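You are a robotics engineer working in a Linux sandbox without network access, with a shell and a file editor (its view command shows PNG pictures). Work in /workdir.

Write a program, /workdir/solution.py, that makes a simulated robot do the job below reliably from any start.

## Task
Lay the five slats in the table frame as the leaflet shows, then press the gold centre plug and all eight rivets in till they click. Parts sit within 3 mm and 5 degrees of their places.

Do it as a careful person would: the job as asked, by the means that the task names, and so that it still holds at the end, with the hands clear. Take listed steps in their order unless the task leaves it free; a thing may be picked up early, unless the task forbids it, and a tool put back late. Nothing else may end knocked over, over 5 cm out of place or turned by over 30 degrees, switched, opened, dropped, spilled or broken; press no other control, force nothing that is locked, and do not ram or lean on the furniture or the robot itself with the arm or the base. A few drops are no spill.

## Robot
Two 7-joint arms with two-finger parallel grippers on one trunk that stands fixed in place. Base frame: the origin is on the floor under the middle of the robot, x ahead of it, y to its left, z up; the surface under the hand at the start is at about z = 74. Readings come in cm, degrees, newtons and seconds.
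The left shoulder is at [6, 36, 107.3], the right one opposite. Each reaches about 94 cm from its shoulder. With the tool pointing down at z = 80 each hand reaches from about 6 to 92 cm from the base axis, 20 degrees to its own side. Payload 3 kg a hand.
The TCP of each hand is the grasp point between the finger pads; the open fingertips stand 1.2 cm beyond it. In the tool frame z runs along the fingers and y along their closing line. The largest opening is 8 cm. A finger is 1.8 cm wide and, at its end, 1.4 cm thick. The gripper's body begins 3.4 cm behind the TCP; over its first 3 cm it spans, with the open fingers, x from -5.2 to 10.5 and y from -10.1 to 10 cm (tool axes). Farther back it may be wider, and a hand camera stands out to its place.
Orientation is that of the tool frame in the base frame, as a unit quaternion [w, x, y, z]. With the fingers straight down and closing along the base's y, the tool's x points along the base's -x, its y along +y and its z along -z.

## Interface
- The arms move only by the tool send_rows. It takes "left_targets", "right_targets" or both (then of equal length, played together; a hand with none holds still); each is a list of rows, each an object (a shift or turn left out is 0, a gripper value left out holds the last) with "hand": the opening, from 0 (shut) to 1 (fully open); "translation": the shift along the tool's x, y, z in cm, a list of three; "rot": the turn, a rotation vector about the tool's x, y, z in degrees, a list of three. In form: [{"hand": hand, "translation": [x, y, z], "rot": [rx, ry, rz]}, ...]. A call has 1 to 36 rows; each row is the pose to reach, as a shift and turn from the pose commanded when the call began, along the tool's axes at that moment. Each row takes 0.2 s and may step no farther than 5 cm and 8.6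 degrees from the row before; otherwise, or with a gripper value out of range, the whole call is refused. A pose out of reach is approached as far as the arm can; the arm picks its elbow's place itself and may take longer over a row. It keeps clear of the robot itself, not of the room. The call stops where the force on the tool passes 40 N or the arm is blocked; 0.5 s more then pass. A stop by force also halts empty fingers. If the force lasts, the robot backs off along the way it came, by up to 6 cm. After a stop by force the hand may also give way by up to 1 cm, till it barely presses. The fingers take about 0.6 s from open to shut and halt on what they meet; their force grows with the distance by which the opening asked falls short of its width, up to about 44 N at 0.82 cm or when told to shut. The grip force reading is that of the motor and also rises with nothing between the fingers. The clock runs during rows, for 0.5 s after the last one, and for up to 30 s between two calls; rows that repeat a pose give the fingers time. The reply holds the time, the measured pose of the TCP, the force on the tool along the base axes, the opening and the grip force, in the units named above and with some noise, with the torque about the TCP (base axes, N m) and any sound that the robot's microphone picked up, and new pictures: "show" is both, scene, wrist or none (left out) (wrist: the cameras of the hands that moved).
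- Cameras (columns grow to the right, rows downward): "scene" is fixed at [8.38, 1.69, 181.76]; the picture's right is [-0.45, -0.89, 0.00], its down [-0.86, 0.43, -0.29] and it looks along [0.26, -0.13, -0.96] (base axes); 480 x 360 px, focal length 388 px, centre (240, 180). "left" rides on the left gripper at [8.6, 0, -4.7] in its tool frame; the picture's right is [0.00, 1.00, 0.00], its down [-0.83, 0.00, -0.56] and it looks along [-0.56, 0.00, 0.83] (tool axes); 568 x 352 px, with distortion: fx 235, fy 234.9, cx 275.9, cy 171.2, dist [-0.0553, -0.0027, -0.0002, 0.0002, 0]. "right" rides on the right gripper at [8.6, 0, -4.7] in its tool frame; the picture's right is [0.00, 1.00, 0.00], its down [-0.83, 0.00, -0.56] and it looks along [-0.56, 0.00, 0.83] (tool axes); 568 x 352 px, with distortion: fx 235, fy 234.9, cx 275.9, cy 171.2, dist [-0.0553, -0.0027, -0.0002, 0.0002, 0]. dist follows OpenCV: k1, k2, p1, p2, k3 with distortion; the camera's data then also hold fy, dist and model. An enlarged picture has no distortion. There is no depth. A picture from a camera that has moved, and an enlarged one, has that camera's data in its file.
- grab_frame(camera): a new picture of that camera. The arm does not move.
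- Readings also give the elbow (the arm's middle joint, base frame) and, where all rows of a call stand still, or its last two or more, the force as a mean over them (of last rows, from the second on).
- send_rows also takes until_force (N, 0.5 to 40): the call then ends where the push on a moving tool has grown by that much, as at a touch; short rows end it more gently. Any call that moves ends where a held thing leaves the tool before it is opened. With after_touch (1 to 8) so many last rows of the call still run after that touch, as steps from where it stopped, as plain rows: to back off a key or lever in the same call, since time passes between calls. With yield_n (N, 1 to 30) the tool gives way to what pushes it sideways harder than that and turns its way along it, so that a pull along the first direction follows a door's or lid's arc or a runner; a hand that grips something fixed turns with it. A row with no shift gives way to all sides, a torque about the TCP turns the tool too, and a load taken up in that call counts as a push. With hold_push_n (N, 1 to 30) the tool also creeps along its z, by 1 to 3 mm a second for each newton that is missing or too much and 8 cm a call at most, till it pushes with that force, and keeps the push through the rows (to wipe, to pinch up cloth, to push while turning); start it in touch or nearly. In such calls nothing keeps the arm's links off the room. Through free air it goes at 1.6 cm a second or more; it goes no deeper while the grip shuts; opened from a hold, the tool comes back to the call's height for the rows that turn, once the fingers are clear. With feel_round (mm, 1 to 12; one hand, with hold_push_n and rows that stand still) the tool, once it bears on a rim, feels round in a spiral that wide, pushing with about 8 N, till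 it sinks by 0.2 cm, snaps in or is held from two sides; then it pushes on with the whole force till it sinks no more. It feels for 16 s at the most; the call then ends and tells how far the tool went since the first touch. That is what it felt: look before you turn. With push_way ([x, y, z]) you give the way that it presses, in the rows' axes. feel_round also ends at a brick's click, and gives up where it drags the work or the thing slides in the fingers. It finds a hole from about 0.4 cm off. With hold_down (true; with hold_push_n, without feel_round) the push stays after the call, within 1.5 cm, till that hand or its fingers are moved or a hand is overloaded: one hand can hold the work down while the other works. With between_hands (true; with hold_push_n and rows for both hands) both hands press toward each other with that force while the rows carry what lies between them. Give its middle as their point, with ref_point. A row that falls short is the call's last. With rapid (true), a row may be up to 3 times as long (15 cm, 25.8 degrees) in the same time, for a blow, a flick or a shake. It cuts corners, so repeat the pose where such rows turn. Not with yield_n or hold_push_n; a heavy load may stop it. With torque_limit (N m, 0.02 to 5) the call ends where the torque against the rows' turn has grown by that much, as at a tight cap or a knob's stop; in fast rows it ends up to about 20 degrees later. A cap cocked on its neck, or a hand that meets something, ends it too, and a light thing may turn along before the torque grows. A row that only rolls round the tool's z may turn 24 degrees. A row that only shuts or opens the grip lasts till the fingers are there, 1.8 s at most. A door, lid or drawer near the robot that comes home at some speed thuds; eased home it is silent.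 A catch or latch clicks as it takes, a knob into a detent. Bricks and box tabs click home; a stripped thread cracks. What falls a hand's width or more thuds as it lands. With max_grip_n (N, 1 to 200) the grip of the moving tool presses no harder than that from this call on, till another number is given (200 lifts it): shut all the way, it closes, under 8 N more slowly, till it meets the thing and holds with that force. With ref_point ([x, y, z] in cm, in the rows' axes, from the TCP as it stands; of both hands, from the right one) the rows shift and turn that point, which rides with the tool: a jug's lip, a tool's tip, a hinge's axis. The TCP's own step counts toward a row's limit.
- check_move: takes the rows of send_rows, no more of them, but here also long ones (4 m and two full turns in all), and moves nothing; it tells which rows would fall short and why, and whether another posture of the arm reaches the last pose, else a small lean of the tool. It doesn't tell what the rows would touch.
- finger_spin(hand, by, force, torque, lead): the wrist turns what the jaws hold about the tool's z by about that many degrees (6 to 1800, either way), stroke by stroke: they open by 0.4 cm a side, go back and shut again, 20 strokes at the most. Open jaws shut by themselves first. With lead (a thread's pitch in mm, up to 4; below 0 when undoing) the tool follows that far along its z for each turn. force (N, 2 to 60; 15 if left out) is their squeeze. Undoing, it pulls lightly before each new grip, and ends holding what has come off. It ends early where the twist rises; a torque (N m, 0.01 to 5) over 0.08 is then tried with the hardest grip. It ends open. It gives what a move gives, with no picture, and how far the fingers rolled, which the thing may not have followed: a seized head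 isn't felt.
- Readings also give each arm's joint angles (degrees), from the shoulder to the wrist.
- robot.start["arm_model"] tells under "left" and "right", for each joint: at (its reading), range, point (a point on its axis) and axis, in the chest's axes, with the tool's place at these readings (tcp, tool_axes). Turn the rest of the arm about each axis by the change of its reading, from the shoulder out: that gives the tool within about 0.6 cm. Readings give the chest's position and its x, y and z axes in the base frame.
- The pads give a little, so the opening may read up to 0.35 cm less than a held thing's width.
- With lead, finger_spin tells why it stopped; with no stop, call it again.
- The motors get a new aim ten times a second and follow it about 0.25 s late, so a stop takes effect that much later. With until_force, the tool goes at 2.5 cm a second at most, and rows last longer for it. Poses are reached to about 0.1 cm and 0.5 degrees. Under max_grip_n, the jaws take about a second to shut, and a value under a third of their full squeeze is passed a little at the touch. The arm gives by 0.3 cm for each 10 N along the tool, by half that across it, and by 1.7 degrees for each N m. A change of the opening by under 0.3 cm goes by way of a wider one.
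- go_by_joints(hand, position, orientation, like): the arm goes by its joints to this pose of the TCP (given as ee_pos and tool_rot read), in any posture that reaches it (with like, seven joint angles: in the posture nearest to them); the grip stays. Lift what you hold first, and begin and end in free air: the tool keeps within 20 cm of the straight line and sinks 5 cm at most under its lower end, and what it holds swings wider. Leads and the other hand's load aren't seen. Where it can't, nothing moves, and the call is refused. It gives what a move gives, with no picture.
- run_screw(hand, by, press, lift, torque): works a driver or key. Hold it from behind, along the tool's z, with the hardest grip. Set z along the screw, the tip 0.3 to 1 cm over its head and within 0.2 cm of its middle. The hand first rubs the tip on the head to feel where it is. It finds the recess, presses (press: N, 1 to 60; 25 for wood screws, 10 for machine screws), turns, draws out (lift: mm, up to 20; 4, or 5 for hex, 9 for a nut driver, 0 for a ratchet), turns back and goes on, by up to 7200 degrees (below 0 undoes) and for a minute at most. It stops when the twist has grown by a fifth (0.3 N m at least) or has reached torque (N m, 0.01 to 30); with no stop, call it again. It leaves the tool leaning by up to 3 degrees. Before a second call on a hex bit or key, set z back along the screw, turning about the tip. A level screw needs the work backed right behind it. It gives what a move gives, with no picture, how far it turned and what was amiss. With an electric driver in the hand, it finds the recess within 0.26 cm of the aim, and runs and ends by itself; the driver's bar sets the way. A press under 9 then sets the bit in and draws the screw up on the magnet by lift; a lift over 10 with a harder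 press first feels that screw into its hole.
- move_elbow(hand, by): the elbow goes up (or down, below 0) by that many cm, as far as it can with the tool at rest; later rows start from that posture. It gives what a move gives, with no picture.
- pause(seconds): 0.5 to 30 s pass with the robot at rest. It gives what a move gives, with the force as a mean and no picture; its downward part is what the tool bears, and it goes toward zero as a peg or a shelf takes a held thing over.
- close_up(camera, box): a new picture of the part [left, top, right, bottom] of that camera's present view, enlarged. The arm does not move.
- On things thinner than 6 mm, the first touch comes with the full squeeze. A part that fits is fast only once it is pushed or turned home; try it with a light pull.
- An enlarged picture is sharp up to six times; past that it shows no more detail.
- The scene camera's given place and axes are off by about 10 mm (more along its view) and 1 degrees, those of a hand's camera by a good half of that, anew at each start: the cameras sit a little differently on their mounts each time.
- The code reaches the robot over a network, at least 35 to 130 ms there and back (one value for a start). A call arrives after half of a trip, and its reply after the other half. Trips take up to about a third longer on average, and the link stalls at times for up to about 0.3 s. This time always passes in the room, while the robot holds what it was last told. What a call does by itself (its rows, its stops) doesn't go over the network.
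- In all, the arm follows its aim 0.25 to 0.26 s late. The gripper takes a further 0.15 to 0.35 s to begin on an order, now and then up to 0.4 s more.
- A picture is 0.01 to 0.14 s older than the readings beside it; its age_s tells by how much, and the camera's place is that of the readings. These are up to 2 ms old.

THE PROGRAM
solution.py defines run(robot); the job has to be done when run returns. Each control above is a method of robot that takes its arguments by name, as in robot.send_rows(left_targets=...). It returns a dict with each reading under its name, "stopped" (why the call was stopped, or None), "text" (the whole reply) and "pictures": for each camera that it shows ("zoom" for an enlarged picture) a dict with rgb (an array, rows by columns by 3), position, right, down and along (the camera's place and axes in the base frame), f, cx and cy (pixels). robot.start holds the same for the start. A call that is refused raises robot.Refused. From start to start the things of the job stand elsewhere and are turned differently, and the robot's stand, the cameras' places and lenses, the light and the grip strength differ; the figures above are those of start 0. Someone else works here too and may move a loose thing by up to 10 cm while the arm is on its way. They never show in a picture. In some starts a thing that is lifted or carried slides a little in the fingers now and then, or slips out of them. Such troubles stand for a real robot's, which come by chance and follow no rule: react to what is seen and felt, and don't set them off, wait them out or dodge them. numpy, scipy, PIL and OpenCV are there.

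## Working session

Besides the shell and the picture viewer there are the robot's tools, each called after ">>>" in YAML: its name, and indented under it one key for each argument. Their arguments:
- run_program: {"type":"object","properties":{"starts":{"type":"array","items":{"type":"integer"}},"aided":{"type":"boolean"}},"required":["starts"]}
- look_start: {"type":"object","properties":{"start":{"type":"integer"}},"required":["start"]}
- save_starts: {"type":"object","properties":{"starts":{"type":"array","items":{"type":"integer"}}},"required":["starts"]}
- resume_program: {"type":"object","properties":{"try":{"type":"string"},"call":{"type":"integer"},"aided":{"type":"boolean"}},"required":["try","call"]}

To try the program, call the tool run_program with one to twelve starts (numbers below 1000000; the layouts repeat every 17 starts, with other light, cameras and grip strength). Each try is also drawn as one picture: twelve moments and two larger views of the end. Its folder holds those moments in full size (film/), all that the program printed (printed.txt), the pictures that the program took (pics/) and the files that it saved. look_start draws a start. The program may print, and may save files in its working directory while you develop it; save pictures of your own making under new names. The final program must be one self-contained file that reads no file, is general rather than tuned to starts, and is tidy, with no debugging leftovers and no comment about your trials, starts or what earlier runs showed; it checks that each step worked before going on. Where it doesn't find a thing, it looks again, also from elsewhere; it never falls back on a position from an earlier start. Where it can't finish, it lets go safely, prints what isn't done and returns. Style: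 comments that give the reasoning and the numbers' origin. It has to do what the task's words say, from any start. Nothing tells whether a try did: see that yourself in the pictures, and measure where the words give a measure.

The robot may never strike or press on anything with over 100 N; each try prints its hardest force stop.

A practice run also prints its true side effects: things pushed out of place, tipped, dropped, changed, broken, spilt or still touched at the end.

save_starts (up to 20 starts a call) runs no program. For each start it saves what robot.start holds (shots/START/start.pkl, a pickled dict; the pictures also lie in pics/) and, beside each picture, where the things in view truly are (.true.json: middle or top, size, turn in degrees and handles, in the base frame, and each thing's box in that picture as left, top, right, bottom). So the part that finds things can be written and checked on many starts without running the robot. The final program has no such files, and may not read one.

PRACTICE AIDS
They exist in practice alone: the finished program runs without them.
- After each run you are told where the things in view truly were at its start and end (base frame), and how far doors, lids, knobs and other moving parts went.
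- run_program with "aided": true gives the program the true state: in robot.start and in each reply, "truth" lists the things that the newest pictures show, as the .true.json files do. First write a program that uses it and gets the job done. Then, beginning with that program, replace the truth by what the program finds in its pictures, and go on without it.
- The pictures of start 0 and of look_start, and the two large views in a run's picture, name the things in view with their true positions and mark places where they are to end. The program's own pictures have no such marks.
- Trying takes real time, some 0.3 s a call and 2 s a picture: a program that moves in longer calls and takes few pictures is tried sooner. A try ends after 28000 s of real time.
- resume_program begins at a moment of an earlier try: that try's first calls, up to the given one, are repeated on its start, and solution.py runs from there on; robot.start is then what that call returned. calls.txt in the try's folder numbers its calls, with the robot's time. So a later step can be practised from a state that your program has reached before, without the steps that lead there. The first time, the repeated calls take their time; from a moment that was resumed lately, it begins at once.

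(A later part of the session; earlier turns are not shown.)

```bash
cd /workdir && cat src/b_vision.py src/c_things.py
```

```text
# ---------------------------------------------------------------- pictures

def box(low, high):
    """The eight corners of a box."""
    return np.array(np.meshgrid(*zip(low, high)), float).reshape(3, -1).T


def surface(low, high, spacing):
    """Points over the faces of a box."""
    steps = [np.linspace(a, b, math.ceil((b - a) / spacing) + 1) for a, b in zip(low, high)]
    grid = np.array(np.meshgrid(*steps)).reshape(3, -1).T
    return grid[(np.isclose(grid, low) | np.isclose(grid, high)).any(1)]


def around(point, reach):
    return box(point - np.multiply(reach, 1.0), point + np.multiply(reach, 1.0))


def circle(radius, z, middle=(0, 0), count=36):
    a = np.linspace(0, 2 * np.pi, count, endpoint=False)
    return np.c_[middle[0] + radius * np.cos(a), middle[1] + radius * np.sin(a), np.full(count, z)]


class Solid:
    """A convex obstacle, grown by a margin."""

    def __init__(self, corners, margin=0.0):
        self.planes = np.unique(ConvexHull(corners).equations.round(4), axis=0)
        self.low, self.high = corners.min(0) - margin, corners.max(0) + margin
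        self.planes[:, 3] -= margin

    def over_faces(self, points):
        """How far the points lie outside the plane of each face."""
        return points @ self.planes[:, :3].T + self.planes[:, 3]

    def near(self, points, distance):
        return ((points > self.low - distance) & (points < self.high + distance)).all(-1)


def clearance(points, solids, enough=1.0):
    """The least distance from the points to the solids, as far as it is under enough."""
    least, low, high = enough, points.min(0), points.max(0)
    for solid in solids:
        if (low - solid.high).max() < least and (solid.low - high).max() < least:
            near = points[solid.near(points, enough)]
            if len(near):
                least = min(least, solid.over_faces(near).max(1).min())
    return least


def screened(eye, points, solids):
    """Which of the points the solids hide from an eye."""
    hidden = np.zeros(points.shape[:-1], bool)
    for solid in solids:
        near = solid.near(points, 8) & (np.minimum(points[..., 2], eye[2]) < solid.high[2])
        start, end = solid.over_faces(eye), solid.over_faces(points[near])
        crossing = start / (start - end + 1e-9)  # as a share of the line of sight
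        enters = np.where(start > 0, np.where(end < 0, crossing, np.inf), 0).max(1)
        leaves = np.where((start <= 0) & (end > 0), crossing, 1).min(1)
        hidden[near] |= enters < leaves
    return hidden


def finger_solids(gap):
    """Both fingers in the tool frame: each a straight tip and a link slanting out."""
    tip = box([-0.9, gap / 2, -FINGER_TIP], [0.9, gap / 2 + 1.4, FINGER_TIP])
    link = np.r_[box([-1.0, gap / 2 + 0.9, -1.4], [1.0, gap / 2 + 1.8, -0.7]),
                 box([-1.2, gap / 2 + 1.2, -6.0], [1.2, gap / 2 + 5.5, -3.4])]
    return [solid * [1, side, 1] for solid in (tip, link) for side in (1, -1)]


# Colour mixes that are high on one material and low on what lies round it.
DARK = (-1 / 3, -1 / 3, -1 / 3)
PALE = (1 / 3, 1 / 3, 1 / 3)
WOOD = (1.0, 0.0, -1.0)
BROWN = (1.0, -1.0, 0.0)
GOLD = (0.0, 1.0, -2.0)


class View:
    """One undistorted picture of a hand camera and the pose it was taken from."""

    def __init__(self, arm, picture):
        # The picture's axes come with one digit more than the tool's reading.
        self.arm, self.tool = arm, Pose(arm.pose.p, camera_axes(picture) @ arm.given_mount.R.T)
        self.f = float(picture["f"])
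        self.centre = np.array([picture["cx"], picture["cy"]]) - 0.5  # pixels' middles
        self.rgb = picture["rgb"] * arm.white_balance
        self.blurs = {}
        self.screens = []  # solids that hide what lies behind them
        self.free = np.ones(self.rgb.shape[:2], np.uint8)
        for solid in finger_solids(arm.gap):
            self.hide(self.tool.to_base(solid))

    @property
    def camera(self):
        return self.tool * self.arm.mount

    def blurred(self, blur):
        if blur not in self.blurs:
            self.blurs[blur] = cv2.GaussianBlur(self.rgb, (0, 0), blur)
        return self.blurs[blur]

    def project(self, points, camera=None):
        seen = (camera or self.camera).to_local(points)
        return self.centre + self.f * seen[..., :2] / np.maximum(seen[..., 2:], 0.5)

    def scale(self, point):
        """Pixels to the cm at this point."""
        return self.f / np.maximum(self.camera.to_local(point)[..., 2], 0.5)

    def hide(self, points):
        """Marks what a convex thing covers as telling nothing."""
        hull = cv2.convexHull(self.project(points).astype(np.int32))
        cv2.fillConvexPoly(self.free, hull, 0)
        cv2.polylines(self.free, [hull], True, 0, 5)

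    def without(self, pieces):
        """A copy of the view in which these convex pieces are hidden."""
        view = copy.copy(self)
        view.free = self.free.copy()
        for corners in pieces:
            view.hide(corners)
        return view

    def behind(self, screens):
        view = copy.copy(self)
        view.screens = screens
        return view

    def sees(self, pixels):
        return sample(self.free, pixels) > 0

    def shows(self, points):
        return self.sees(self.project(points)) & ~screened(self.camera.p, points, self.screens)


def sample(image, pixels):
    """Image values at a list or a grid of pixels; zero outside the image."""
    grid = pixels.astype(np.float32).reshape(len(pixels), -1, 2)
    return cv2.remap(image, grid, None, cv2.INTER_LINEAR).reshape(pixels.shape[:-1] + image.shape[2:])


def ground_grid(low, high, z, cell):
    """Points of a level plane: rows along x, columns along y."""
    x, y = np.meshgrid(np.arange(low[0], high[0], cell), np.arange(low[1], high[1], cell),
                       indexing="ij")
    return np.dstack([x, y, np.full(x.shape, z)])


# ---------------------------------------------------------------- fitting shapes to edges

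class Shape:
    """A convex piece of a thing, with the colour mix that is higher inside it.

    Solid pieces merge into one silhouette; the others are marks such as holes.
    """

    def __init__(self, mix, corners, solid=True, spacing=0.15):
        self.mix, self.corners, self.solid, self.spacing = mix, corners, solid, spacing


def outline(view, pose, shapes):
    """Points on the shapes' outlines as this view shows them.

    Returns the points in the thing's own axes, the outward direction of each
    in the picture, and the number of the shape that it belongs to.
    """
    hulls, found = [], []
    for shape in shapes:
        pixels = view.project(pose.to_base(shape.corners)).astype(np.float32)
        order = cv2.convexHull(pixels, returnPoints=False)[:, 0]
        hulls.append(pixels[order])
        loop = np.r_[order, order[0]]
        way = np.r_[0, np.cumsum(np.linalg.norm(np.diff(shape.corners[loop], axis=0), axis=1))]
        count = max(12, int(way[-1] / shape.spacing))
        at = (np.arange(count) + 0.5) * way[-1] / count
        points = np.column_stack([np.interp(at, way, c) for c in shape.corners[loop].T])
        along = unit(np.diff(pixels[loop], axis=0))[np.searchsorted(way, at) - 1]
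        found.append((points, along[:, ::-1] * [1, -1]))
    cover = np.zeros(view.free.shape, np.uint8)
    for shape, hull in zip(shapes, hulls):
        if shape.solid:
            cv2.fillConvexPoly(cover, np.round(hull * 16).astype(np.int32), 1, shift=4)
    result = []
    for number, (points, outward) in enumerate(found):
        pixels = view.project(pose.to_base(points))
        keep = view.sees(pixels + 2 * outward) & view.sees(pixels - 2 * outward)
        keep &= view.shows(pose.to_base(points))
        if shapes[number].solid:
            keep &= sample(cover, pixels + 2.5 * outward) == 0
        result.append((points[keep], outward[keep], np.full(keep.sum(), number)))
    return [np.concatenate(column) for column in zip(*result)]


class Edges:
    """For each outline point, the edge that the picture has within reach of it."""

    def __init__(self, view, pose, shapes, reach):
        self.view = view
        self.points, self.outward, self.shape = outline(view, pose, shapes)
        self.pixels = view.project(pose.to_base(self.points))
        self.scale = view.scale(pose.to_base(self.points))
        self.found = np.zeros(len(self.points), bool)
        if not len(self.points):
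            return
        span = max(reach * float(np.median(self.scale)), 2.0)
        blur = 0.7 * 1.5 ** max(0, round(math.log(span / 6, 1.5)))  # an eighth of the span
        stride = blur / 2
        steps = np.arange(-math.ceil(span / stride) - 1, math.ceil(span / stride) + 2) * stride
        lines = self.pixels[:, None] + steps[:, None] * self.outward[:, None]
        colours = sample(view.blurred(blur), lines)
        mixes = np.array([shape.mix for shape in shapes])[self.shape]
        fall = -np.gradient(np.einsum("nsc,nc->ns", colours, mixes), stride, axis=1)
        fall *= ndimage.minimum_filter1d(view.sees(lines), 3, axis=1)
        peak = (fall[:, 1:-1] > fall[:, :-2]) & (fall[:, 1:-1] >= fall[:, 2:])
        nearness = np.exp(-(steps[1:-1] / span) ** 2)
        rows, best = np.arange(len(fall)), (peak * fall[:, 1:-1] * nearness).argmax(1) + 1
        before, top, after = (fall[rows, best + k] for k in (-1, 0, 1))
        bend = np.minimum(before - 2 * top + after, -1e-6)
        offset = steps[best] + stride * np.clip((before - after) / (2 * bend), -1, 1)
        self.pixels = self.pixels + offset[:, None] * self.outward
        # The step across the edge, as a share of the brightness there; the lens
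        # adds about a pixel of blur. Grain alone stays under 0.1.
        contrast = top * 2.5 * math.hypot(blur, 1.0) / (colours[rows, best].mean(1) + 10)
        self.found = peak[rows, best - 1] & (contrast > 0.12)

    def misses(self, pose, camera=None):
        """How far, in cm, each found edge lies from the outline at this pose."""
        pixels = self.view.project(pose.to_base(self.points), camera)
        return (((pixels - self.pixels) * self.outward).sum(1) / self.scale)[self.found]


def solve(misses, leeway, offset, reach):
    """The change of the unknowns that makes the misses small, heedless of strays.

    leeway is how far each unknown may plausibly be from its first guess, and
    offset how far it has gone from there already.
    """
    size = np.asarray(leeway, float)
    first = misses(0 * size)
    slopes = np.column_stack([(misses(row) - first) * 1e3 for row in np.diag(size) * 1e-3])
    gone = np.divide(offset, size, out=np.zeros(len(size)), where=size > 0)
    step, noise = np.zeros(len(size)), reach
    for _ in range(8):
        left = first + slopes @ step
        # Neighbouring points share their errors, so ten count as one.
        weights = 0.1 / noise**2 / (1 + (left / noise) ** 2) ** 2
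        step = -np.linalg.solve(slopes.T * weights @ slopes + np.eye(len(size)),
                                slopes.T * weights @ first + gone)
        noise = max(0.7 * noise, reach / 4)
    return step * size


def reaches(first, last=0.1):
    """Search distances, narrowing from the first guess's error to the fit's own."""
    return np.geomspace(first, last, max(3, int(2 + 2 * math.log2(first / last))))


class Fit:
    """A thing's pose fitted to its edges in some views, and how well they agree."""

    def __init__(self, views, pose, shapes, leeway, reach):
        offset = np.zeros(6)
        for distance in reaches(reach):
            edges = [Edges(view, pose, shapes, distance) for view in views]
            step = solve(lambda x: np.concatenate([e.misses(pose.nudged(x)) for e in edges]),
                         leeway, offset, distance)
            pose, offset = pose.nudged(step), offset + step
        self.pose = pose
        hits = []
        for e in edges:
            hit = e.found.copy()
            hit[e.found] = np.abs(e.misses(pose)) < np.maximum(0.05, 0.8 / e.scale[e.found])
            hits.append(hit)
        self.hits = np.concatenate(hits)
        self.points = np.concatenate([e.points for e in edges])
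        self.shape = np.concatenate([e.shape for e in edges])
        self.edges = edges

    def share(self, which=slice(None)):
        """The share of the outline, or of some of its points, that lies on an edge."""
        return self.hits[which].sum() / max(len(self.hits[which]), 10)

    def evenness(self):
        """The mean share over the shapes in view, so that a small hole counts like a long side."""
        return np.mean([self.share(self.shape == number) for number in np.unique(self.shape)] or [0])


# ---------------------------------------------------------------- the things of the job
# All sizes were measured in calibrated pictures. Heights count from the top of
# the frame's rails; x runs along the slats as they lie in the frame.

BOARD_Z, TABLE_Z = -3.4, -4.5
BOARD_COLOUR = np.array([0.86, 1.0, 0.88])
FRAME_RADIUS, RING_Z = 15.0, 0.5
FRAME_BULK = np.r_[circle(FRAME_RADIUS, BOARD_Z), circle(FRAME_RADIUS, RING_Z)]
RAIL_X, SEAT_PITCH = 5.2, 5.5
RAILS = [Shape(BROWN, box([x - 1.1, -12.9, 0], [x + 1.1, 12.9, 0]), spacing=0.5)
         for x in (-RAIL_X, RAIL_X)] + [Shape(BROWN, box([-5, -1.6, 0], [5, 1.6, 0]), spacing=0.5)]
RING = Shape(BROWN, circle(FRAME_RADIUS, RING_Z, count=144), False, 0.5)
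SPACERS = [box([x - 1.1, y - 0.7, 0], [x + 1.1, y + 0.7, 0.6])
           for x in (-RAIL_X, RAIL_X) for y in SEAT_PITCH * np.array([-1.5, -0.5, 0.5, 1.5])]
RAIL_HOLES = [Shape(DARK, circle(0.77, 0), False, 0.2)] + [
    Shape(DARK, circle(0.353, 0, (x, seat * SEAT_PITCH)), False, 0.2)
    for x in (-RAIL_X, RAIL_X) for seat in (-2, -1, 1, 2)]


def calibrate(arm, views, frame):
    """Fits the camera's place on the hand and the frame's pose together."""
    arm.mount = arm.given_mount
    leeway, offset = [2, 2, 1, 0, 0, 5] + [1] * 6, np.zeros(12)
    for reach in reaches(2.0):
        shapes = RAILS + [RING] + (RAIL_HOLES if reach < 0.5 else [])
        edges = [Edges(view, frame, shapes, reach) for view in views]
        step = solve(lambda x: np.concatenate([
            e.misses(frame.nudged(x[:6]), e.view.tool * arm.mount.nudged(x[6:])) for e in edges
        ]), leeway, offset, reach)
        frame, arm.mount, offset = frame.nudged(step[:6]), arm.mount.nudged(step[6:]), offset + step
    return frame


class SlatKind:
    """A slat: origin in the middle of its top face, the curved ends toward +y."""
    width, thickness = 4.0, 1.4

    def __init__(self, name, seat):
        self.name, self.seat = name, seat
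        y = np.linspace(-2, 2, 9)
        x = np.sqrt(14.1**2 - (y + seat * SEAT_PITCH) ** 2)  # the ends lie on one circle
        self.top = np.c_[np.r_[x, -x[::-1]], np.r_[y, y[::-1]], np.zeros(18)]
        self.corners = np.r_[self.top, self.top - self.thickness * UP]
        self.holes = [(0, 0.81)] if seat == 0 else [(-RAIL_X, 0.39), (RAIL_X, 0.39)]
        self.solids = [self.corners]
        self.skin = surface(self.corners.min(0), self.corners.max(0), 1.4)
        self.shapes = [Shape(WOOD, self.top, spacing=0.3)] + [
            Shape(DARK, circle(radius, 0, (x, 0)), False, 0.1) for x, radius in self.holes]


def rounded_cylinder(radius, flat_end, round_end, rounding):
    way, a = np.sign(round_end - flat_end), np.linspace(0, np.pi / 2, 4)
    return np.concatenate([circle(radius, flat_end)] + [
        circle(radius - rounding * (1 - c), round_end - way * rounding * (1 - s))
        for c, s in zip(np.cos(a), np.sin(a))])


class PinKind:
    """A rivet or the plug: origin in its head, the stem toward -z."""
    top, underside, tip = 0.5, -0.4, -2.5

    def __init__(self, name, mix, head_radius, stem_radius, hole_radius):
        self.name = name
        self.width, self.stem_radius, self.hole_radius = 2 * head_radius, stem_radius, hole_radius
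        self.solids = [rounded_cylinder(head_radius, self.underside, self.top, 0.22),
                       rounded_cylinder(stem_radius, 0.0, self.tip, 0.12)]
        self.corners = np.concatenate(self.solids)
        self.skin = self.corners[::4]
        # The tip is a shape of its own, since it alone tells how a held pin has swung.
        neck = self.tip + 0.25
        self.shapes = [Shape(mix, self.solids[0], spacing=0.1),
                       Shape(DARK, np.r_[circle(stem_radius, 0), circle(stem_radius, neck)], spacing=0.1),
                       Shape(DARK, rounded_cylinder(stem_radius, neck, self.tip, 0.12), spacing=0.07)]


LONG, MIDDLING, SHORT = SLATS = [SlatKind(name + " slat", seat) for seat, name
                                 in enumerate(("long", "middling", "short"))]
PLUG = PinKind("plug", GOLD, 1.39, 0.69, 0.81)
RIVET = PinKind("rivet", DARK, 0.7, 0.29, 0.39)

PINS = [PLUG, RIVET]
KINDS = SLATS + PINS  # in the leaflet's order

# About the board's middle: its three fixed wooden holders, and the room round it.
HOLDERS = [box([-half, y - 1.5, BOARD_Z], [half, y + 1.5, -1.1])
           for half, y in ((9, 40.5), (9, -34.5), (1.5, -40))]
BOARD = box([-17, -43, TABLE_Z], [17, 43, BOARD_Z])
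TABLE = box([-22, -70, TABLE_Z - 5], [70, 70, TABLE_Z])
WALL = box([-80, 61, -20], [80, 80, 80])
LEAFLET_AREA = box([24, -30, TABLE_Z], [45, 30, 22])

# The leaflet is a tent card; its origin is the middle of its footprint.
LEAFLET = np.array([[x, y, z] for x, z in ((-9.65, 0), (0, 26.5), (9.65, 0)) for y in (-21, 21)])


class Part:
    def __init__(self, kind, pose, quality=1.0):
        self.kind, self.pose, self.quality = kind, pose, quality
        self.failures = 0
        self.doubted = False  # the last look before gripping it failed

    @property
    def upright(self):
        return angle_between(self.pose.R[:, 2], UP) < 15

    @property
    def pieces(self):
        return [self.pose.to_base(corners) for corners in self.kind.solids]


def pieces_of(parts):
    return [piece for part in parts for piece in part.pieces]


class Place:
    """Where a part is to end, in the frame's axes; a pin's place names the slat that it holds."""

    def __init__(self, kind, pose, slat=None):
        self.kind, self.pose, self.slat = kind, pose, slat


SEATS = [Place(SLATS[abs(seat)], Pose([0, seat * SEAT_PITCH, SlatKind.thickness], turn(180 * (seat < 0) * UP)))
         for seat in (0, 1, -1, 2, -2)]
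PLACES = SEATS + [Place(PLUG if seat.kind is LONG else RIVET,
                        Pose(seat.pose.to_base([x, 0, -PinKind.underside])), seat)
                  for seat in SEATS for x, _ in seat.kind.holes]
```

```bash
cd /workdir && cat src/d_find.py src/e_plan.py
```

```text
# ---------------------------------------------------------------- finding things

def ramp(values, low, high):
    return np.clip((values - low) / (high - low), 0, 1).astype(np.float32)


def disc(radius):
    size = 2 * int(radius) + 1
    return cv2.getStructuringElement(cv2.MORPH_ELLIPSE, (size, size))


def woodness(view):
    """Red less blue, over the brightness: teak has 0.5 to 1, all else under 0.3."""
    rgb = view.blurred(0.7)
    return ramp((rgb[..., 0] - rgb[..., 2]) / (rgb.mean(2) + 5), 0.25, 0.5)


def goldness(view):
    """The lack of blue against green: about 0.8 on the plug, 0.5 on teak."""
    rgb = view.blurred(0.7)
    return ramp((rgb[..., 1] - rgb[..., 2]) / (rgb[..., 1] + 10), 0.45, 0.65)


def blackness(view, scale):
    """Small colourless patches that are darker, or less green, than what is round them.

    A head's top can shine as bright as the board, but it is never green, while
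    a shadow on the board always is.
    """
    rgb = view.blurred(0.7)
    light = rgb.mean(2) + 1
    green = cv2.GaussianBlur((rgb[..., 1] - rgb[..., 0]) / (light + 10), (0, 0), 0.7)
    window = np.ones((2 * int(1.5 * scale) + 1,) * 2)
    darker = 1 - light / cv2.morphologyEx(light, cv2.MORPH_CLOSE, window)
    greyer = cv2.morphologyEx(np.maximum(green, 0), cv2.MORPH_CLOSE, window) - np.maximum(green, 0)
    return (np.maximum(ramp(darker, 0.15, 0.5), ramp(greyer, 0.04, 0.1) * ramp(darker, 0, 0.05))
            * (1 - ramp(green, 0.05, 0.13)) * (1 - woodness(view)))


def seen_at(views, images, points):
    """Each view's image at the points, and whether the view sees them."""
    return (np.array([sample(image, view.project(points)) for view, image in zip(views, images)]),
            np.array([view.shows(points) for view in views]))


def mean_seen(values, seen, least=1):
    count = seen.sum(0)
    return ((values * seen).sum(0) / np.maximum(count, 1) * (count >= least)).astype(np.float32)


def stencil(polygons, yaw, half, cell):
    """Convex outlines, turned by yaw and filled in on a square grid round the origin."""
    middle = int(half / cell)
    image = np.zeros((2 * middle + 1,) * 2, np.float32)
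    for polygon in polygons:
        corners = (polygon @ turn(yaw * UP).T)[:, 1::-1] / cell + middle
        cv2.fillConvexPoly(image, cv2.convexHull(np.round(16 * corners).astype(np.int32)), 1, shift=4)
    return image


def best_match(image, grid, templates):
    """The score and pose of the best of the (yaw, template) pairs on a ground grid."""
    best = (-np.inf, None)
    for yaw, template in templates:
        scores = cv2.filter2D(image, -1, template, borderType=cv2.BORDER_CONSTANT)
        at = np.unravel_index(scores.argmax(), scores.shape)
        if scores[at] > best[0]:
            best = (scores[at], Pose(grid[at], turn(yaw * UP)))
    return best


def contrast_template(inside, rim):
    """Scores the mean inside a stencil less the mean of a rim of so many cells round it."""
    outside = cv2.dilate(inside, disc(rim)) - inside
    return inside / inside.sum() - outside / outside.sum()


def find_frame(view, grid, cell, yaws, laid=()):
    """Ring, rails and laid slats, brown on the green board; None if they aren't there."""
    redness = np.log((view.rgb[..., 0] + 5) / (view.rgb[..., 1] + 5))
    values, seen = seen_at([view], [redness], grid)
    green = np.percentile(values[seen], 5)
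    image = ramp(values[0] - green, 0.05, 0.25)
    templates = []
    ring = stencil([RING.corners], 0, 17, cell) - stencil([RING.corners * 0.94], 0, 17, cell)
    for yaw in yaws:
        rails = stencil([rail.corners for rail in RAILS] + list(laid), yaw, 17, cell)
        templates.append((yaw, contrast_template(np.maximum(ring, rails), 1.6 / cell)))
    score, pose = best_match(image, grid, templates)
    return pose if score > 0.3 else None  # the frame scores about 0.6


def balance_white(arm, view, frame):
    """Takes out the camera's colour cast by the board's green round the frame."""
    pixels = view.project(frame.to_base(ground_grid((-16, -16), (16, 16), BOARD_Z, 0.5)))
    colours = sample(view.rgb, pixels)[view.sees(pixels)] + 1
    green = colours[:, 1] / colours[:, 0]
    board = np.median(colours[green > np.percentile(green, 80)], axis=0)
    arm.white_balance = (arm.white_balance * BOARD_COLOUR * board[1] / board).astype(np.float32)


def find_leaflet(views, board):
    """The white card behind the board: paler inside its front's border than the table outside."""
    def border(inset):
        side = np.linspace(inset / 28, 0.6, 10)[:, None] * [9.65, 0, 26.5] + [-9.65, 0, 0]
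        foot = side[0] + np.linspace(-20, 20, 12)[:, None] * EY
        return np.r_[foot, side + (21 - inset) * EY, side - (21 - inset) * EY]

    # Closing wipes out the print on the card.
    colours = [np.log(cv2.morphologyEx(view.blurred(0.7), cv2.MORPH_CLOSE, disc(3)) + 1)
               for view in views]
    places = ground_grid((22, -20), (46, 20), TABLE_Z, 0.8).reshape(-1, 1, 3)
    best = (-np.inf, None)
    for yaw in range(-30, 31, 3):
        (inside, seen), (outside, seen_too) = (
            seen_at(views, colours, board.to_base(places + border(inset) @ turn(yaw * UP).T))
            for inset in (0.8, -0.8))
        grey = np.abs(outside[..., 0] - outside[..., 1]) < 0.06
        paler = np.clip(inside.min(-1) - outside.max(-1), -0.2, 0.2) * grey
        scores = mean_seen(paler, seen & seen_too).mean(1)
        if scores.max() > best[0]:
            best = (scores.max(), board * Pose(places[scores.argmax(), 0], turn(yaw * UP)))
    front = [Shape(PALE, LEAFLET[:4], spacing=1.0)]
    return Fit(views, best[1], front, [1, 1, 0, 0, 0, 3], 1.5).pose if best[0] > 0.04 else None


SLAT_LEEWAY = [2, 2, 1.5, 3, 4, 8]


def fit_slat(views, kind, pose, reach, leeway=SLAT_LEEWAY):
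    """The slat's pose, and a score from 0 to 1 in which sides, ends and holes count alike."""
    if reach > 0.5:  # from far off the small holes would catch on to the wrong edges
        pose = Fit(views, pose, kind.shapes[:1], leeway, reach).pose
    fit = Fit(views, pose, kind.shapes, leeway, 0.4)
    piece = np.where(fit.shape > 0, 2, np.abs(fit.points[:, 1]) < 1.99)
    return fit.pose, np.mean([fit.share(piece == number) for number in np.unique(piece)] or [0])


def find_slats(views, grid, cell):
    """The slats that lie in the area of a ground grid, best match first."""
    wood = mean_seen(*seen_at(views, [woodness(view) for view in views], grid))
    templates = {kind: [(yaw, contrast_template(stencil([kind.top], yaw, 16, cell), 1 / cell))
                        for yaw in range(0, 360 if kind.seat else 180, 4)] for kind in SLATS}
    found = []
    for _ in range(8):
        score, rough = max((best_match(wood, grid, templates[kind]) for kind in SLATS),
                           key=lambda match: match[0])
        if score < 0.3:
            break
        # The stencils differ little, so the edges and holes decide which slat it is.
        fits = [(kind, *fit_slat(views, kind, rough.nudged([0, 0, 0, 0, 0, flip]), 1.5))
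                for kind in SLATS for flip in ((0, 180) if kind.seat else (0,))]
        kind, pose, quality = max(fits, key=lambda fit: fit[2])
        if quality > 0.5:
            found.append(Part(kind, pose, quality))
        else:
            pose = rough
        place = np.abs(pose.to_local(grid))
        wood[(place[..., 0] < kind.top[:, 0].max() + 0.5) & (place[..., 1] < 2.3)] = 0
    return found


def directions(count):
    """Directions spread evenly from straight up to somewhat below level."""
    z = np.linspace(1, -0.35, count)
    a = np.arange(count) * np.pi * (3 - math.sqrt(5))
    return np.c_[np.sqrt(1 - z**2) * np.cos(a), np.sqrt(1 - z**2) * np.sin(a), z]


def fit_pin(views, kind, pose, reach, leeway=(1, 1, 1, 25, 25, 0)):
    fit = Fit(views, pose, kind.shapes, leeway, reach)
    return fit.pose, fit.share()


def stem_direction(views, black, kind, head):
    """The pin's axis whose stem, where it shows beside the head, covers most black."""
    axes = directions(300)
    stems = head + axes[:, None] * np.linspace(-0.6, kind.tip, 8)[:, None]
    gain = np.zeros(len(axes))
    for view, image in zip(views, black):
        pixels = view.project(stems)
        out = np.linalg.norm(pixels - view.project(head), axis=2) / view.scale(head)
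        shown = np.diff(np.maximum(out, kind.width / 2), axis=1) * view.shows(stems[:, 1:])
        gain += ((sample(image, pixels[:, 1:]) - 0.6) * shown).sum(1)
    return axes[gain.argmax()]


def fit_head(views, black, kind, head):
    """The pin with its head about here. One that stands free is exactly upright."""
    standing = fit_pin(views, kind, Pose(head), 0.5, (1, 1, 1, 0, 0, 0))
    leaning = max((fit_pin(views, kind, Pose(head, turn(swing(UP, axis))), 0.5)
                   for axis in (UP, stem_direction(views, black, kind, head))), key=lambda fit: fit[1])
    return Part(kind, *(leaning if leaning[1] > standing[1] + 0.08 else standing))


def find_pins(views, kind, grid, cell, heights, most=20):
    """Pins of one kind over a ground grid: blobs that all views put in one place."""
    black = [blackness(view, float(np.median(view.scale(grid)))) for view in views]
    heads = [goldness(view) for view in views] if kind is PLUG else black
    blob = contrast_template(stencil([circle(0.4 * kind.width, 0)], 0, 3, cell), 0.9 / cell)
    scores = []
    for height in heights:
        values, seen = seen_at(views, heads, grid + height * UP)
        values = np.array([cv2.filter2D(layer, -1, blob) for layer in values])
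        seen = np.array([cv2.erode(layer.astype(np.uint8), disc(0.7 / cell)) for layer in seen])
        # The square root lets a view that shows nothing there weigh heavily.
        scores.append(mean_seen(np.sqrt(np.maximum(values, 0)), seen, least=2) ** 2)
    scores, found = np.array(scores), []
    for _ in range(most):
        level, row, column = np.unravel_index(scores.argmax(), scores.shape)
        if scores[level, row, column] < 0.25:
            break
        head = grid[row, column] + heights[level] * UP
        scores[:, np.linalg.norm((grid - head)[..., :2], axis=2) < kind.width / 2 + 0.5] = 0
        if mean_seen(*seen_at(views, heads, head[None]))[0] < 0.3:
            continue  # made up of the rays to pins that are found already
        pin = fit_head(views, black, kind, head)
        if pin.quality > 0.62:
            found.append(pin)
            for view, image in zip(views, heads):
                for solid in kind.solids:
                    hull = cv2.convexHull(view.project(pin.pose.to_base(solid * 1.2)).astype(np.int32))
                    cv2.fillConvexPoly(image, hull, 0)
    return found


# ---------------------------------------------------------------- room for the hand

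# In the tool frame: the gripper's body, the box on its back, the camera, the wrist.
HAND_BODY = np.concatenate([surface([-2.3, -10.1, -6.4], [2.3, 10.1, -3.4], 1.0),
                            surface([-2.3, -10.1, -11.0], [2.3, 10.1, -7.4], 2.5),
                            surface([-5.2, -5.0, -8.5], [-2.3, 5.0, -4.7], 1.0),
                            surface([2.3, -2.5, -9.0], [9.7, 2.5, -5.0], 1.0),
                            surface([9.7, -2.5, -10.0], [11.3, 2.5, -6.4], 1.0),
                            surface([-4.4, -4.4, -15.0], [4.4, 4.4, -11.0], 2.2),
                            surface([-7.0, -7.0, -28.0], [7.0, 7.0, -15.0], 3.5)])


@functools.lru_cache(maxsize=None)
def hand_points(shut, opened):
    """The hand, with the room its fingers sweep between two openings."""
    finger = []
    for z in np.r_[np.arange(FINGER_TIP, -2.0, -0.39), -2.7, -3.4]:
        # Measured in the hand camera: a finger swells over the 3.1 cm behind its tip.
        half, thickness = (np.interp(z, [-1.9, FINGER_TIP], ends) for ends in ([1.05, 0.9], [2.5, 1.4]))
        finger.append(surface([-half, shut / 2, z], [half, opened / 2 + thickness, z], 0.55))
    finger = np.concatenate(finger)
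    return np.concatenate([finger, finger * [1, -1, 1], HAND_BODY])


class Bench:
    """What is known of the things on the bench."""

    def __init__(self, frame):
        self.board = frame  # the frame starts out in the board's middle
        self.frame = frame
        self.leaflet = None
        self.loose = []  # parts, in the base frame
        self.fitted = {}  # by their place; their poses are in the frame's axes

    def fitted_parts(self, kinds=KINDS):
        return [Part(part.kind, self.frame * part.pose)
                for part in self.fitted.values() if part.kind in kinds]

    def free_places(self, kind):
        return [place for place in PLACES if place.kind is kind and place not in self.fitted]

    def unaccounted(self, kind):
        """How many parts of a kind are neither fitted nor known to lie anywhere."""
        return len(self.free_places(kind)) - sum(part.kind is kind for part in self.loose)

    def things(self, without=None, kinds=KINDS):
        """The holders, the frame and the parts, as obstacles."""
        pieces = [self.board.to_base(corners) for corners in HOLDERS]
        pieces.append(self.frame.to_base(FRAME_BULK))
        for part in self.loose + self.fitted_parts():
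            if part is not without and part.kind in kinds:
                pieces += part.pieces
        return [Solid(corners) for corners in pieces]

    def screens(self):
        """What can hide a pin."""
        return self.things(kinds=SLATS) + [Solid(self.board.to_base(BOARD), -0.1)]

    def solids(self, without=None):
        """All that the hand has to keep off."""
        # Till the leaflet is found, the whole bench behind the board is out of bounds.
        leaflet = self.leaflet.to_base(LEAFLET) if self.leaflet else self.board.to_base(LEAFLET_AREA)
        return self.things(without) + [
            Solid(self.board.to_base(TABLE)), Solid(self.board.to_base(BOARD)),
            Solid(self.board.to_base(WALL), 1.5), Solid(leaflet, 1.0)]


class Grip:
    """A way to hold a part: the part's pose in the tool frame, and what speaks against it."""

    def __init__(self, held, opening, cost):
        self.held, self.opening, self.cost = held, opening, cost

    def tool(self, part_pose):
        return part_pose * self.held.inverse()


def lean_of(tool):
    return angle_between(tool.R[:, 2], -UP)


def fingertip_drop(axes):
    """How far the fingertips' lowest edge lies below the TCP."""
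    return FINGER_TIP * abs(axes[2, 2]) + 0.9 * abs(axes[2, 0])


def slat_grips(slat):
    """Across the slat, near its middle, and clear of what it lies on."""
    kind = slat.kind
    straight = min(kind.top[8, 0] - 1.0, 8.0)  # the fingers have to bear on both long sides
    for flip, pitch, depth, room in itertools.product(
            (0, 180), (0, 12, -12, 24, -24), (1.0, 0.6), (1.6, 1.0, 0.6)):
        axes = tool_axes(flip, pitch)
        for shift in np.linspace(-straight, straight, 17):
            yield Grip(Pose([shift, 0, fingertip_drop(axes) - depth], axes).inverse(), kind.width + room,
                       abs(shift) / 3 + abs(pitch) / 8 + 5 * (1.0 - depth) + 0.5 * (1.6 - room))


def pin_grips(pin):
    """By the head; best in the pads' lengthwise groove, the fingertips level with its underside."""
    level = heading(np.cross(pin.pose.R[2], UP)) - 90  # the spin that has both pads at one height
    spins = np.arange(0, 360, 15) if pin.upright else level + np.array([0, 180, 12, 192, -12, 168])
    pitches = (0, 8, -8, 16, -16, 24, -24, 32, -32) if pin.upright else np.arange(-180, 180, 5)
    for spin, pitch in itertools.product(spins, pitches):
        axes = tool_axes(spin, pitch)
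        tool = pin.pose * Pose(R=axes)
        if lean_of(tool) > 50:
            continue
        # Pitched by over 20 degrees one way, the head hides the stem from the camera.
        cost = abs(pitch) / 8 + 2 * (pitch > 20) + (lean_of(tool) / 30) ** 2 + 5 * abs(tool.R[2, 1])
        for side, depth, room in itertools.product((0, 0.35, -0.35), (0.85, 0.65, 1.05, 1.2), (1.4, 0.7)):
            yield Grip(Pose([side, 0, depth], axes.T), pin.kind.width + room,
                       cost + 3 * abs(side) + 3 * abs(depth - 0.85) + 0.5 * (1.4 - room))


def rough_grips(pin):
    """Round the whole of a pin, low down and from any side: enough to take it somewhere else."""
    corners = pin.pose.to_base(pin.kind.corners) - pin.pose.p
    for yaw, tilt, side in itertools.product(range(0, 360, 10), (0, 12, -12, 24, -24), (0, 0.5, -0.5)):
        axes = tool_axes(yaw, tilt)
        closing, extent = axes[:, 1], corners @ axes[:, 1]
        tips = ((extent.max() + extent.min()) / 2 * closing + side * np.cross(closing, UP)
                + (corners[:, 2].min() + 0.15) * UP)
        tool = Pose(pin.pose.p + tips + fingertip_drop(axes) * UP - FINGER_TIP * axes[:, 2] * [1, 1, 0], axes)
        askew = abs(math.sin(2 * math.radians(angle_between(closing, pin.pose.R[:, 2]))))
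        yield Grip(tool.inverse() * pin.pose, math.ceil(2 * np.ptp(extent)) / 2 + 0.8,
                   abs(tilt) / 12 + 2 * abs(side) + 3 * askew + abs(closing @ pin.pose.R[:, 2]))


def crowding(room):
    """The cost of a clearance; the arm keeps to its aim within about 0.1 cm."""
    return math.inf if room < 0.1 else 0.4 / room - 0.4


def awkwardness(arm, tool):
    """A slight cost for a hand that is far from its easiest yaw and upright."""
    yaw, _ = arm.yaw_and_lean(tool)
    return (wrap(yaw) / 120) ** 2 + (lean_of(tool) / 40) ** 2


def cheapest(options, first_cost, further_cost):
    """The option with the least sum of both costs, and that sum; the second is slow to get."""
    best, least = None, math.inf
    for cost, option in sorted(((first_cost(o), o) for o in options), key=lambda pair: pair[0]):
        if cost >= least:
            break
        cost += further_cost(option)
        if cost < least:
            best, least = option, cost
    return best, least


def approach_room(arm, tool, points, solids):
    """The hand's clearance on its way down to this pose; none if it is out of reach."""
    if lean_of(tool) > 56 or not (arm.reaches(tool) and arm.reaches(tool.raised(9))):
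        return 0.0
    room = clearance(tool.to_base(points), solids)
    if room >= 0.1:
        room = min([room] + [clearance(tool.raised(h).to_base(points), solids) for h in (1, 4, 8)])
    return room
```

```bash
cd /workdir && cat src/f_scout.py src/z_dev.py
```

```text
# ---------------------------------------------------------------- getting about

CARRY_Z = 8.0  # over the rails; a held pin's tip then clears the set pins by 2 cm


def no_lower_than(pose, z):
    return pose.raised(max(0.0, z - pose.p[2]))


def sight(direction, slope):
    """A line of sight toward a direction, so many degrees off straight down."""
    return turn(direction * UP) @ turn(-slope * EY) @ -UP


class Pilot:
    """Moves one arm at a time round the things on the bench; the other stays parked."""

    def __init__(self, controls):
        self.robot = Robot(controls)
        self.bench = None
        self.active = None

    def swept(self, arm, opening):
        """The points of the hand and of what it holds, in the tool frame."""
        points = hand_points(0, math.ceil(max(arm.gap - 0.1, opening or 0)))
        return np.r_[points, arm.held.pose.to_base(arm.held.kind.skin)] if arm.held else points

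    def route(self, arm, goal, opening):
        """Up, across and down; across by way of the frame's side where that is roomier."""
        hub = self.bench.board.to_base([0, 12 * arm.sign, 0])
        routes = []
        for height in (CARRY_Z, 14, 24):
            z = self.bench.board.p[2] + height
            first, last = no_lower_than(arm.aim, z), no_lower_than(goal, z)
            routes.append((height / 8, [first, last]))
            way = arm.line(first, last)
            middle = way[(len(way) - 1) // 2]
            for pull in (0.3, 0.6, 1.0):
                via = middle.shifted(pull * (hub - middle.p) * [1, 1, 0])
                routes.append((height / 8 + pull, [first, via, last]))
                routes.append((height / 8 + pull + 0.5,
                               [first, Pose(via.p, first.R), Pose(via.p, last.R), last]))
        points, solids = self.swept(arm, opening), self.bench.solids()

        def hazard(route):
            poses = [pose for leg in zip(route[1], route[1][1:]) for pose in arm.line(*leg)]
            room = min(clearance(pose.to_base(points), solids) for pose in poses)
            return 5 * crowding(room) + 2 * sum(not arm.reaches(pose) for pose in poses)

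        best, _ = cheapest(routes, lambda route: route[0], hazard)
        if best is None:
            raise Trouble("no free way for the hand")
        return best[1] + [goal]

    def travel(self, arm, goal, opening=None):
        if self.active not in (None, arm):
            self.park()
        self.active = arm
        first, *stations = self.route(arm, goal, opening)
        if first.p[2] > arm.aim.p[2] + 0.1:
            must(arm.move(first, rest=0))  # fingers and elbow move only once the hand is clear
        # Each 20 degrees round the shoulder swing the elbow out by some 1.5 cm.
        start = heading(first.p - arm.shoulder)
        for _, stretch in itertools.groupby(arm.way(stations) + [goal] * 2,
                                            lambda pose: int((heading(pose.p - arm.shoulder) - start) / 20)):
            arm.straighten()
            must(arm.play(list(stretch), opening))

    def park(self):
        """Takes the active arm aside, over the end of the board."""
        if self.active:
            y = self.bench.board.p[1] + 44 * self.active.sign
            self.travel(self.active, Pose([52, y, self.bench.board.p[2] + 27], DOWN))
            self.active = None

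    def arms_for(self, point):
        """The arm on a point's side, and the other too if it can pass the parked one."""
        y = point[1] - self.bench.board.p[1]
        return sorted((arm for arm in self.robot.arms if y * arm.sign > -18),
                      key=lambda arm: np.linalg.norm(point - arm.shoulder))

    def viewpoint(self, arm, target, wish, distance, earlier):
        """The pose that sees a target most nearly along a wished line, but not along earlier ones."""
        across = turn(heading(target - arm.shoulder) * UP) @ EY
        options = [(arm.aimed_at(target, turn(lean * across) @ tool_axes(yaw, tilt), distance * far), far)
                   for yaw, tilt, lean, far in itertools.product(
                       range(-105, 106, 15), (0, 10, -10, 20, -20), (0, 15, -15), (1, 1.3))]
        points, solids = self.swept(arm, FULL_OPENING), self.bench.solids()

        def mismatch(option):
            line = option[0].R @ arm.mount.R[:, 2]
            return (angle_between(line, wish) / 10 + awkwardness(arm, option[0]) + 5 * (option[1] - 1)
                    + sum(max(0, 28 - angle_between(line, other)) / 3 for other in earlier))

        def hindrance(option):
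            if approach_room(arm, option[0], points, solids) < 1:
                return math.inf
            ray = target - np.arange(2.5, distance, 0.5)[:, None] * (option[0].R @ arm.mount.R[:, 2])
            return 3 * (clearance(ray, solids) < 0.4)

        best, _ = cheapest(options, mismatch, hindrance)
        return best and best[0]

    def look(self, arm, area, shots):
        """Pictures of an area; each shot is a target, a line of sight and a distance."""
        views = []
        for target, wish, distance in shots:
            earlier = [unit(target - view.camera.p) for view in views]
            pose = self.viewpoint(arm, target, wish, distance, earlier)
            if pose:
                self.travel(arm, pose, None if arm.held else FULL_OPENING)
                views.append(arm.picture(area))
        if len(views) < min(2, len(shots)):
            raise Trouble("no place to look from")
        return views


# ---------------------------------------------------------------- keeping track of things

class Scout(Pilot):
    """Finds the things of the job and keeps the bench's record true."""

    def __init__(self, controls):
        super().__init__(controls)
        self.troubles = 0  # with the present step
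        self.frame_lost = False
        self.unsure_at = None  # round this point the record is in doubt

    def find_bench(self):
        """Finds the frame from high above."""
        left, right = self.robot.arms
        must(right.move(Pose([52, -42, 108], DOWN)))
        floor = ground_grid((25, -35), (90, 35), 78.5, 0.4)  # the bench, at the rails' height
        for x, y, tilt in ((50, 12, 15), (56, 0, 10), (46, 0, 25), (56, 22, 0)):
            must(left.move(Pose([x, y, 112], tool_axes(0, tilt)), rest=2))
            frame = find_frame(left.picture(floor.reshape(-1, 3)), floor, 0.4, range(-90, 90, 3))
            if frame:
                self.bench, self.active = Bench(frame), left
                return
        raise Trouble("the table frame is nowhere to be seen")

    def calibrate_camera(self, arm):
        bench = self.bench
        for twist in (0, 15, -15):
            middle = bench.frame.p
            views = self.look(arm, bench.frame.to_base(box([-6.5, -12.5, 0], [6.5, 12.5, 0])), [
                (middle, sight(direction + twist, slope), distance) for direction, slope, distance
                in ((55, 29, 22), (0, 54, 21), (-55, 29, 22), (0, 14, 24))])
            balance_white(arm, views[-1], bench.frame)
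            views += self.look(arm, bench.frame.to_base(FRAME_BULK), [
                (middle, sight(-30 * arm.sign, 20), 38)])
            frame = calibrate(arm, views, bench.frame)
            if Fit(views, frame, RAIL_HOLES, np.zeros(6), 0.15).share() > 0.6:
                bench.frame = frame
                if not bench.loose:
                    bench.board = frame
                return
            self.find_frame_again(arm)
        raise Trouble(f"the {arm.side} camera could not be calibrated on the frame")

    def scan_side(self, arm, twist=0):
        self.scan(arm, self.bench.board.to_base([4, 32 * arm.sign, BOARD_Z]), [26, 30], twist)

    def scan(self, arm, middle, half, twist=0):
        """Looks over an area from five places and lists its loose parts afresh."""
        bench, size = self.bench, half[0]
        views = self.look(arm, around(middle, [*half, 3]), [
            (middle + size * np.array([x, y, 0]), sight(direction + twist, slope), 1.45 * size)
            for x, y, direction, slope in ((-0.3, -0.25, 0, 14), (0, 0, -40, 32), (0.3, 0.1, 0, 20),
                                           (0, 0, 40, 32), (-0.3, 0.4, 0, 14))])
        if arm.sign > 0 and size > 20:
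            bench.leaflet = find_leaflet(views, bench.board) or bench.leaflet
        if bench.leaflet:
            views = [view.without([bench.leaflet.to_base(LEAFLET)]) for view in views]
        low, high, rails = middle[:2] - half, middle[:2] + half, bench.frame.p[2]
        before = [part for part in bench.loose if (np.abs(part.pose.p - middle)[:2] < half).all()]
        bench.loose = [part for part in bench.loose if part not in before]
        if any(bench.unaccounted(kind) for kind in SLATS):
            wooden = [bench.board.to_base(holder) for holder in HOLDERS] + pieces_of(bench.fitted_parts())
            for z in (BOARD_Z + 1.1, 2.0):  # lying on the bench, or on top of the frame
                self.add(find_slats([view.without(wooden) for view in views],
                                    ground_grid(low - 12, high + 12, rails + z, 0.4), 0.4), before)
                wooden += pieces_of(part for part in bench.loose if part.kind in SLATS)
                if not bench.fitted:
                    break
        heights = np.arange(0.7, 9.0 if bench.fitted else 4.3, 0.5)
        views = [view.behind(bench.screens()) for view in views]
        grid = ground_grid(low, high, rails + TABLE_Z, 0.2)
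        for kind in PINS:
            if bench.free_places(kind):
                self.add(find_pins(views, kind, grid, 0.2, heights), before)

    def add(self, parts, before):
        """Lists found parts, but none inside another thing: a dark hole can pass for a rivet."""
        for part in sorted(parts, key=lambda part: -part.quality):
            core = part.pose.to_base([[0, 0, -0.5 if part.kind in SLATS else 0]])
            if self.bench.free_places(part.kind) and clearance(core, self.bench.things()) > 0.15:
                part.failures = max([old.failures for old in before
                                     if np.linalg.norm(old.pose.p - part.pose.p) < 1], default=0)
                self.bench.loose.append(part)

    def scan_round(self, point):
        """For a part that was moved or has slipped: it is within 10 cm or so."""
        middle = np.r_[point[:2], self.bench.board.p[2] + BOARD_Z]
        self.scan(self.arms_for(middle)[0], middle, [17, 17], 15 * (self.troubles % 3 - 1))

    def search(self, kind):
        """Scans the whole bench from new places till a part of this kind turns up."""
        twist = 20 * (-1) ** self.troubles
        for area in (*self.robot.arms, None):
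            if area:
                self.scan_side(area, twist)
            else:
                self.scan(self.active, self.bench.board.to_base([0, 0, BOARD_Z]), [22, 22], twist)
            if any(part.kind is kind for part in self.bench.loose):
                return
        raise Trouble(f"no {kind.name} is to be found")

    def look_closely(self, arm, kind, pose):
        """Two close pictures of a part; after a trouble, from the other side."""
        slat, side = kind in SLATS, arm.sign * (-1) ** self.troubles
        area = pose.to_base(box([-15, -4, -2], [15, 4, 1])) if slat else around(pose.p, [4, 4, 2])
        return self.look(arm, area, [(pose.p, sight(direction, 30), 26 if slat else 17)
                                     for direction in (50 * side, 0)])

    def measure(self, views, kind, pose):
        """The part near a pose; None if it isn't there."""
        if kind in SLATS:
            pose, quality = fit_slat(views, kind, pose, 1.0)
            return Part(kind, pose, quality) if quality > 0.6 else None
        grid = ground_grid(pose.p - 2.5, pose.p + 2.5, pose.p[2], 0.15)
        views = [view.behind(self.bench.screens()) for view in views]
        found = find_pins(views, kind, grid, 0.15, np.arange(-1.2, 1.3, 0.3), most=3)
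        found = [pin for pin in found if np.linalg.norm(pin.pose.p - pose.p) < 1.2]
        return max(found, key=lambda pin: pin.quality, default=None)

    def track_frame(self, views, hidden=(), reach=0.5):
        """Follows the frame, which lies loose, and notes whether it has got out of reach."""
        bench, frame, leeway = self.bench, self.bench.frame, np.array([1, 1, 0, 0, 0, 3]) * reach
        views = [view.without(list(hidden) + pieces_of(bench.loose + bench.fitted_parts(PINS)))
                 for view in views]
        laid, fits = [part for part in bench.fitted.values() if part.kind in SLATS], []
        if laid:  # they hide the rails, but show the frame's yaw just as well
            faces = [Shape(WOOD, slat.pose.to_base(slat.kind.top), spacing=0.5) for slat in laid]
            fits.append(Fit(views, frame, faces, leeway, reach))
            frame, leeway, reach = fits[0].pose, [0.3, 0.1, 0, 0, 0, 0.1], 0.4
        cover = [frame.to_base(corners) for corners in SPACERS + pieces_of(laid)]
        fits.append(Fit([view.without(cover) for view in views], frame,
                        RAILS + [RING] + RAIL_HOLES, leeway, reach))
        self.frame_lost = min([fit.share() for fit in fits if len(fit.hits) >= 20] or [0]) < 0.45
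        if not self.frame_lost:
            bench.frame = fits[-1].pose

    def find_frame_again(self, arm):
        bench, last = self.bench, self.bench.frame
        for direction in (0, 40, -40):
            yaw = round(heading(last.R[:, 0]))
            views = self.look(arm, around(last.p, [26, 26, 0]), [
                (last.p, sight(direction + turned, slope), 38) for turned, slope in ((0, 10), (40, 30))])
            laid = pieces_of(part for part in bench.fitted.values() if part.kind in SLATS)
            grid = ground_grid(last.p - 30, last.p + 30, last.p[2], 0.4)
            bench.frame = find_frame(views[0], grid, 0.4, range(yaw - 60, yaw + 61, 3), laid) or last
            self.track_frame(views, reach=1.5)
            if not self.frame_lost:
                return
            bench.frame = last
        raise Trouble("the table frame is not to be found")


# ======== development logging (not part of the solution)
import sys, pickle, time, traceback
_out = sys.stdout
sys.stdout = open('log.txt', 'w', buffering=1)
np.set_printoptions(precision=2, suppress=True, linewidth=220)
_views, _depth, _state = [], [0], {}
def _fmt(x):
    if isinstance(x, Pose): return 'P%s y%.1f l%.1f' % (x.p, heading(x.R[:, 0]), min(angle_between(x.R[:, 2], UP), angle_between(x.R[:, 2], -UP)))
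    if isinstance(x, Part): return '<%s %s q%.2f f%d>' % (x.kind.name, _fmt(x.pose), x.quality, x.failures)
    if isinstance(x, Place): return 'Place%s' % x.pose.p
    if isinstance(x, Arm): return x.side
    if isinstance(x, View): return 'v%d' % x.number
    if isinstance(x, Grip): return 'Grip(%s open %.1f c%.1f)' % (_fmt(x.held), x.opening, x.cost)
    if isinstance(x, (SlatKind, PinKind)): return x.name
    if isinstance(x, np.ndarray): return str(x) if x.size < 7 else 'arr'
    if isinstance(x, (list, tuple)): return '[' + ', '.join(map(_fmt, x)) + ']' if len(x) < 16 else '[..]'
    if isinstance(x, float): return '%.2f' % x
    if callable(x) or isinstance(x, Solid): return '.'
    return str(x)[:60]
def _log(*a): print(' ' * _depth[0] + ' '.join(map(str, a)))
def _trace(cls, name, after=None):
    f = getattr(cls, name)
    def g(self, *a, **k):
        _log('>', name, *map(_fmt, a)); _depth[0] += 1; t = time.process_time()
        try: r = f(self, *a, **k)
        except Trouble as e: _log('!!', name, e); raise
        finally: _depth[0] -= 1
        if r is not None or after: _log('<', name, _fmt(r), after(self, *a) if after else '', 'cpu %.1f' % (time.process_time() - t))
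        return r
    setattr(cls, name, g)
for _n in 'find_bench search fetch measure find_frame_again choose_grip pick hover lay_slat set_pin find_hole press fit_next set_down recover inspect drag resting_pose is_home'.split():
    if hasattr(Builder, _n): _trace(Builder, _n)
_trace(Builder, 'scan', lambda s, *a: _fmt(s.bench.leaflet) + ''.join('\n      ' + _fmt(p) for p in s.bench.loose))
_trace(Builder, 'calibrate_camera', lambda s, arm: _fmt(s.bench.frame) + ' wb %s' % arm.white_balance)
_trace(Builder, 'track_frame', lambda s, *a: _fmt(s.bench.frame))
_trace(Builder, 'measure_held', lambda s, arm, *a: _fmt(arm.held.pose) + ' axis %s' % (57.3 * arm.held.pose.R[:2, 2]))
_call = Robot.call
def _logged_call(self, name, **k):
    n = len(self.sounds); r = _call(self, name, **k)
    side = k.get('hand') or ('left' if 'left_targets' in k else 'right'); arm = getattr(self, side)
    _state['calls'] = _state.get('calls', 0) + 1
    _log('. t%.0f' % self.readings['t'], '' if name == 'send_rows' else name, 'HEARD %s' % self.sounds[n:] if self.sounds[n:] else '', side[0], len(k.get(side + '_targets', [])), arm.pose.p, 'y%.0f l%.0f' % (arm.yaw_and_lean(arm.pose)[0], lean_of(arm.pose)),
         'F', arm.reading('wrist_force').round(1), 'gap %.2f' % arm.gap, 'el', arm.reading('elbow').round(), 'q', arm.reading('joint angles').round().astype(int), 'uf%s' % k['until_force'] if 'until_force' in k else '', 'STOP ' + r if r else '')
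    return r
Robot.call = _logged_call
_view_init = View.__init__
def _logged_view(self, arm, picture):
    _view_init(self, arm, picture); self.number = len(_views)
    ok, png = cv2.imencode('.png', picture['rgb'])
    _views.append(dict(side=arm.side, p=arm.pose.p, R=arm.pose.R, gm=(arm.given_mount.p, arm.given_mount.R), m=(arm.mount.p, arm.mount.R), wb=arm.white_balance, gap=arm.gap,
                       pic={k: v for k, v in picture.items() if k != 'rgb'}))
    _log('# picture', self.number, 'f%.0f' % self.f)
View.__init__ = _logged_view
_fits = []
_fit_init = Fit.__init__
def _logged_fit(self, views, pose, shapes, leeway, reach):
    _fit_init(self, views, pose, shapes, leeway, reach)
    who = sys._getframe(1).f_code.co_name
    if who == 'measure_held': _state['n'] = _state.get('n', 0) + 1
    if who not in ('fit_pin', 'fit_slat') or sys._getframe(2).f_code.co_name in ('pick', 'measure', 'inspect'):
        d = pose.inverse() * self.pose
        _log('~ fit', len(_fits), who, _fmt(views), 'n', len(self.points), 'share %.2f %.2f' % (self.share(), self.evenness()), 'd', d.p, turn_vector(d.R))
        _fits.append(dict(views=[v.number for v in views], pose=(self.pose.p, self.pose.R), points=self.points.astype(np.float32), hits=self.hits, counts=[len(e.points) for e in self.edges]))
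Fit.__init__ = _logged_fit
_run = run
def run(robot):
    try: _run(robot)
    except Exception: traceback.print_exc(file=sys.stdout); traceback.print_exc(file=_out)
    pickle.dump(dict(views=_views, fits=_fits), open('data.pkl', 'wb'))
    lines = open('log.txt').read().splitlines()
    for l in lines:
        if l.startswith(('trying', 'gave', 'not done', 'done')): print(l.replace('; the commanded pose is now the measured one', '')[:120], file=_out)
    print('pictures', len(_views), 'calls', _state.get('calls'), 'snaps', sum("'snap'" in l for l in lines), 'other sounds', [l.split('HEARD')[1].split(']')[0] for l in lines if 'HEARD' in l and "['snap']" not in l], file=_out)
```

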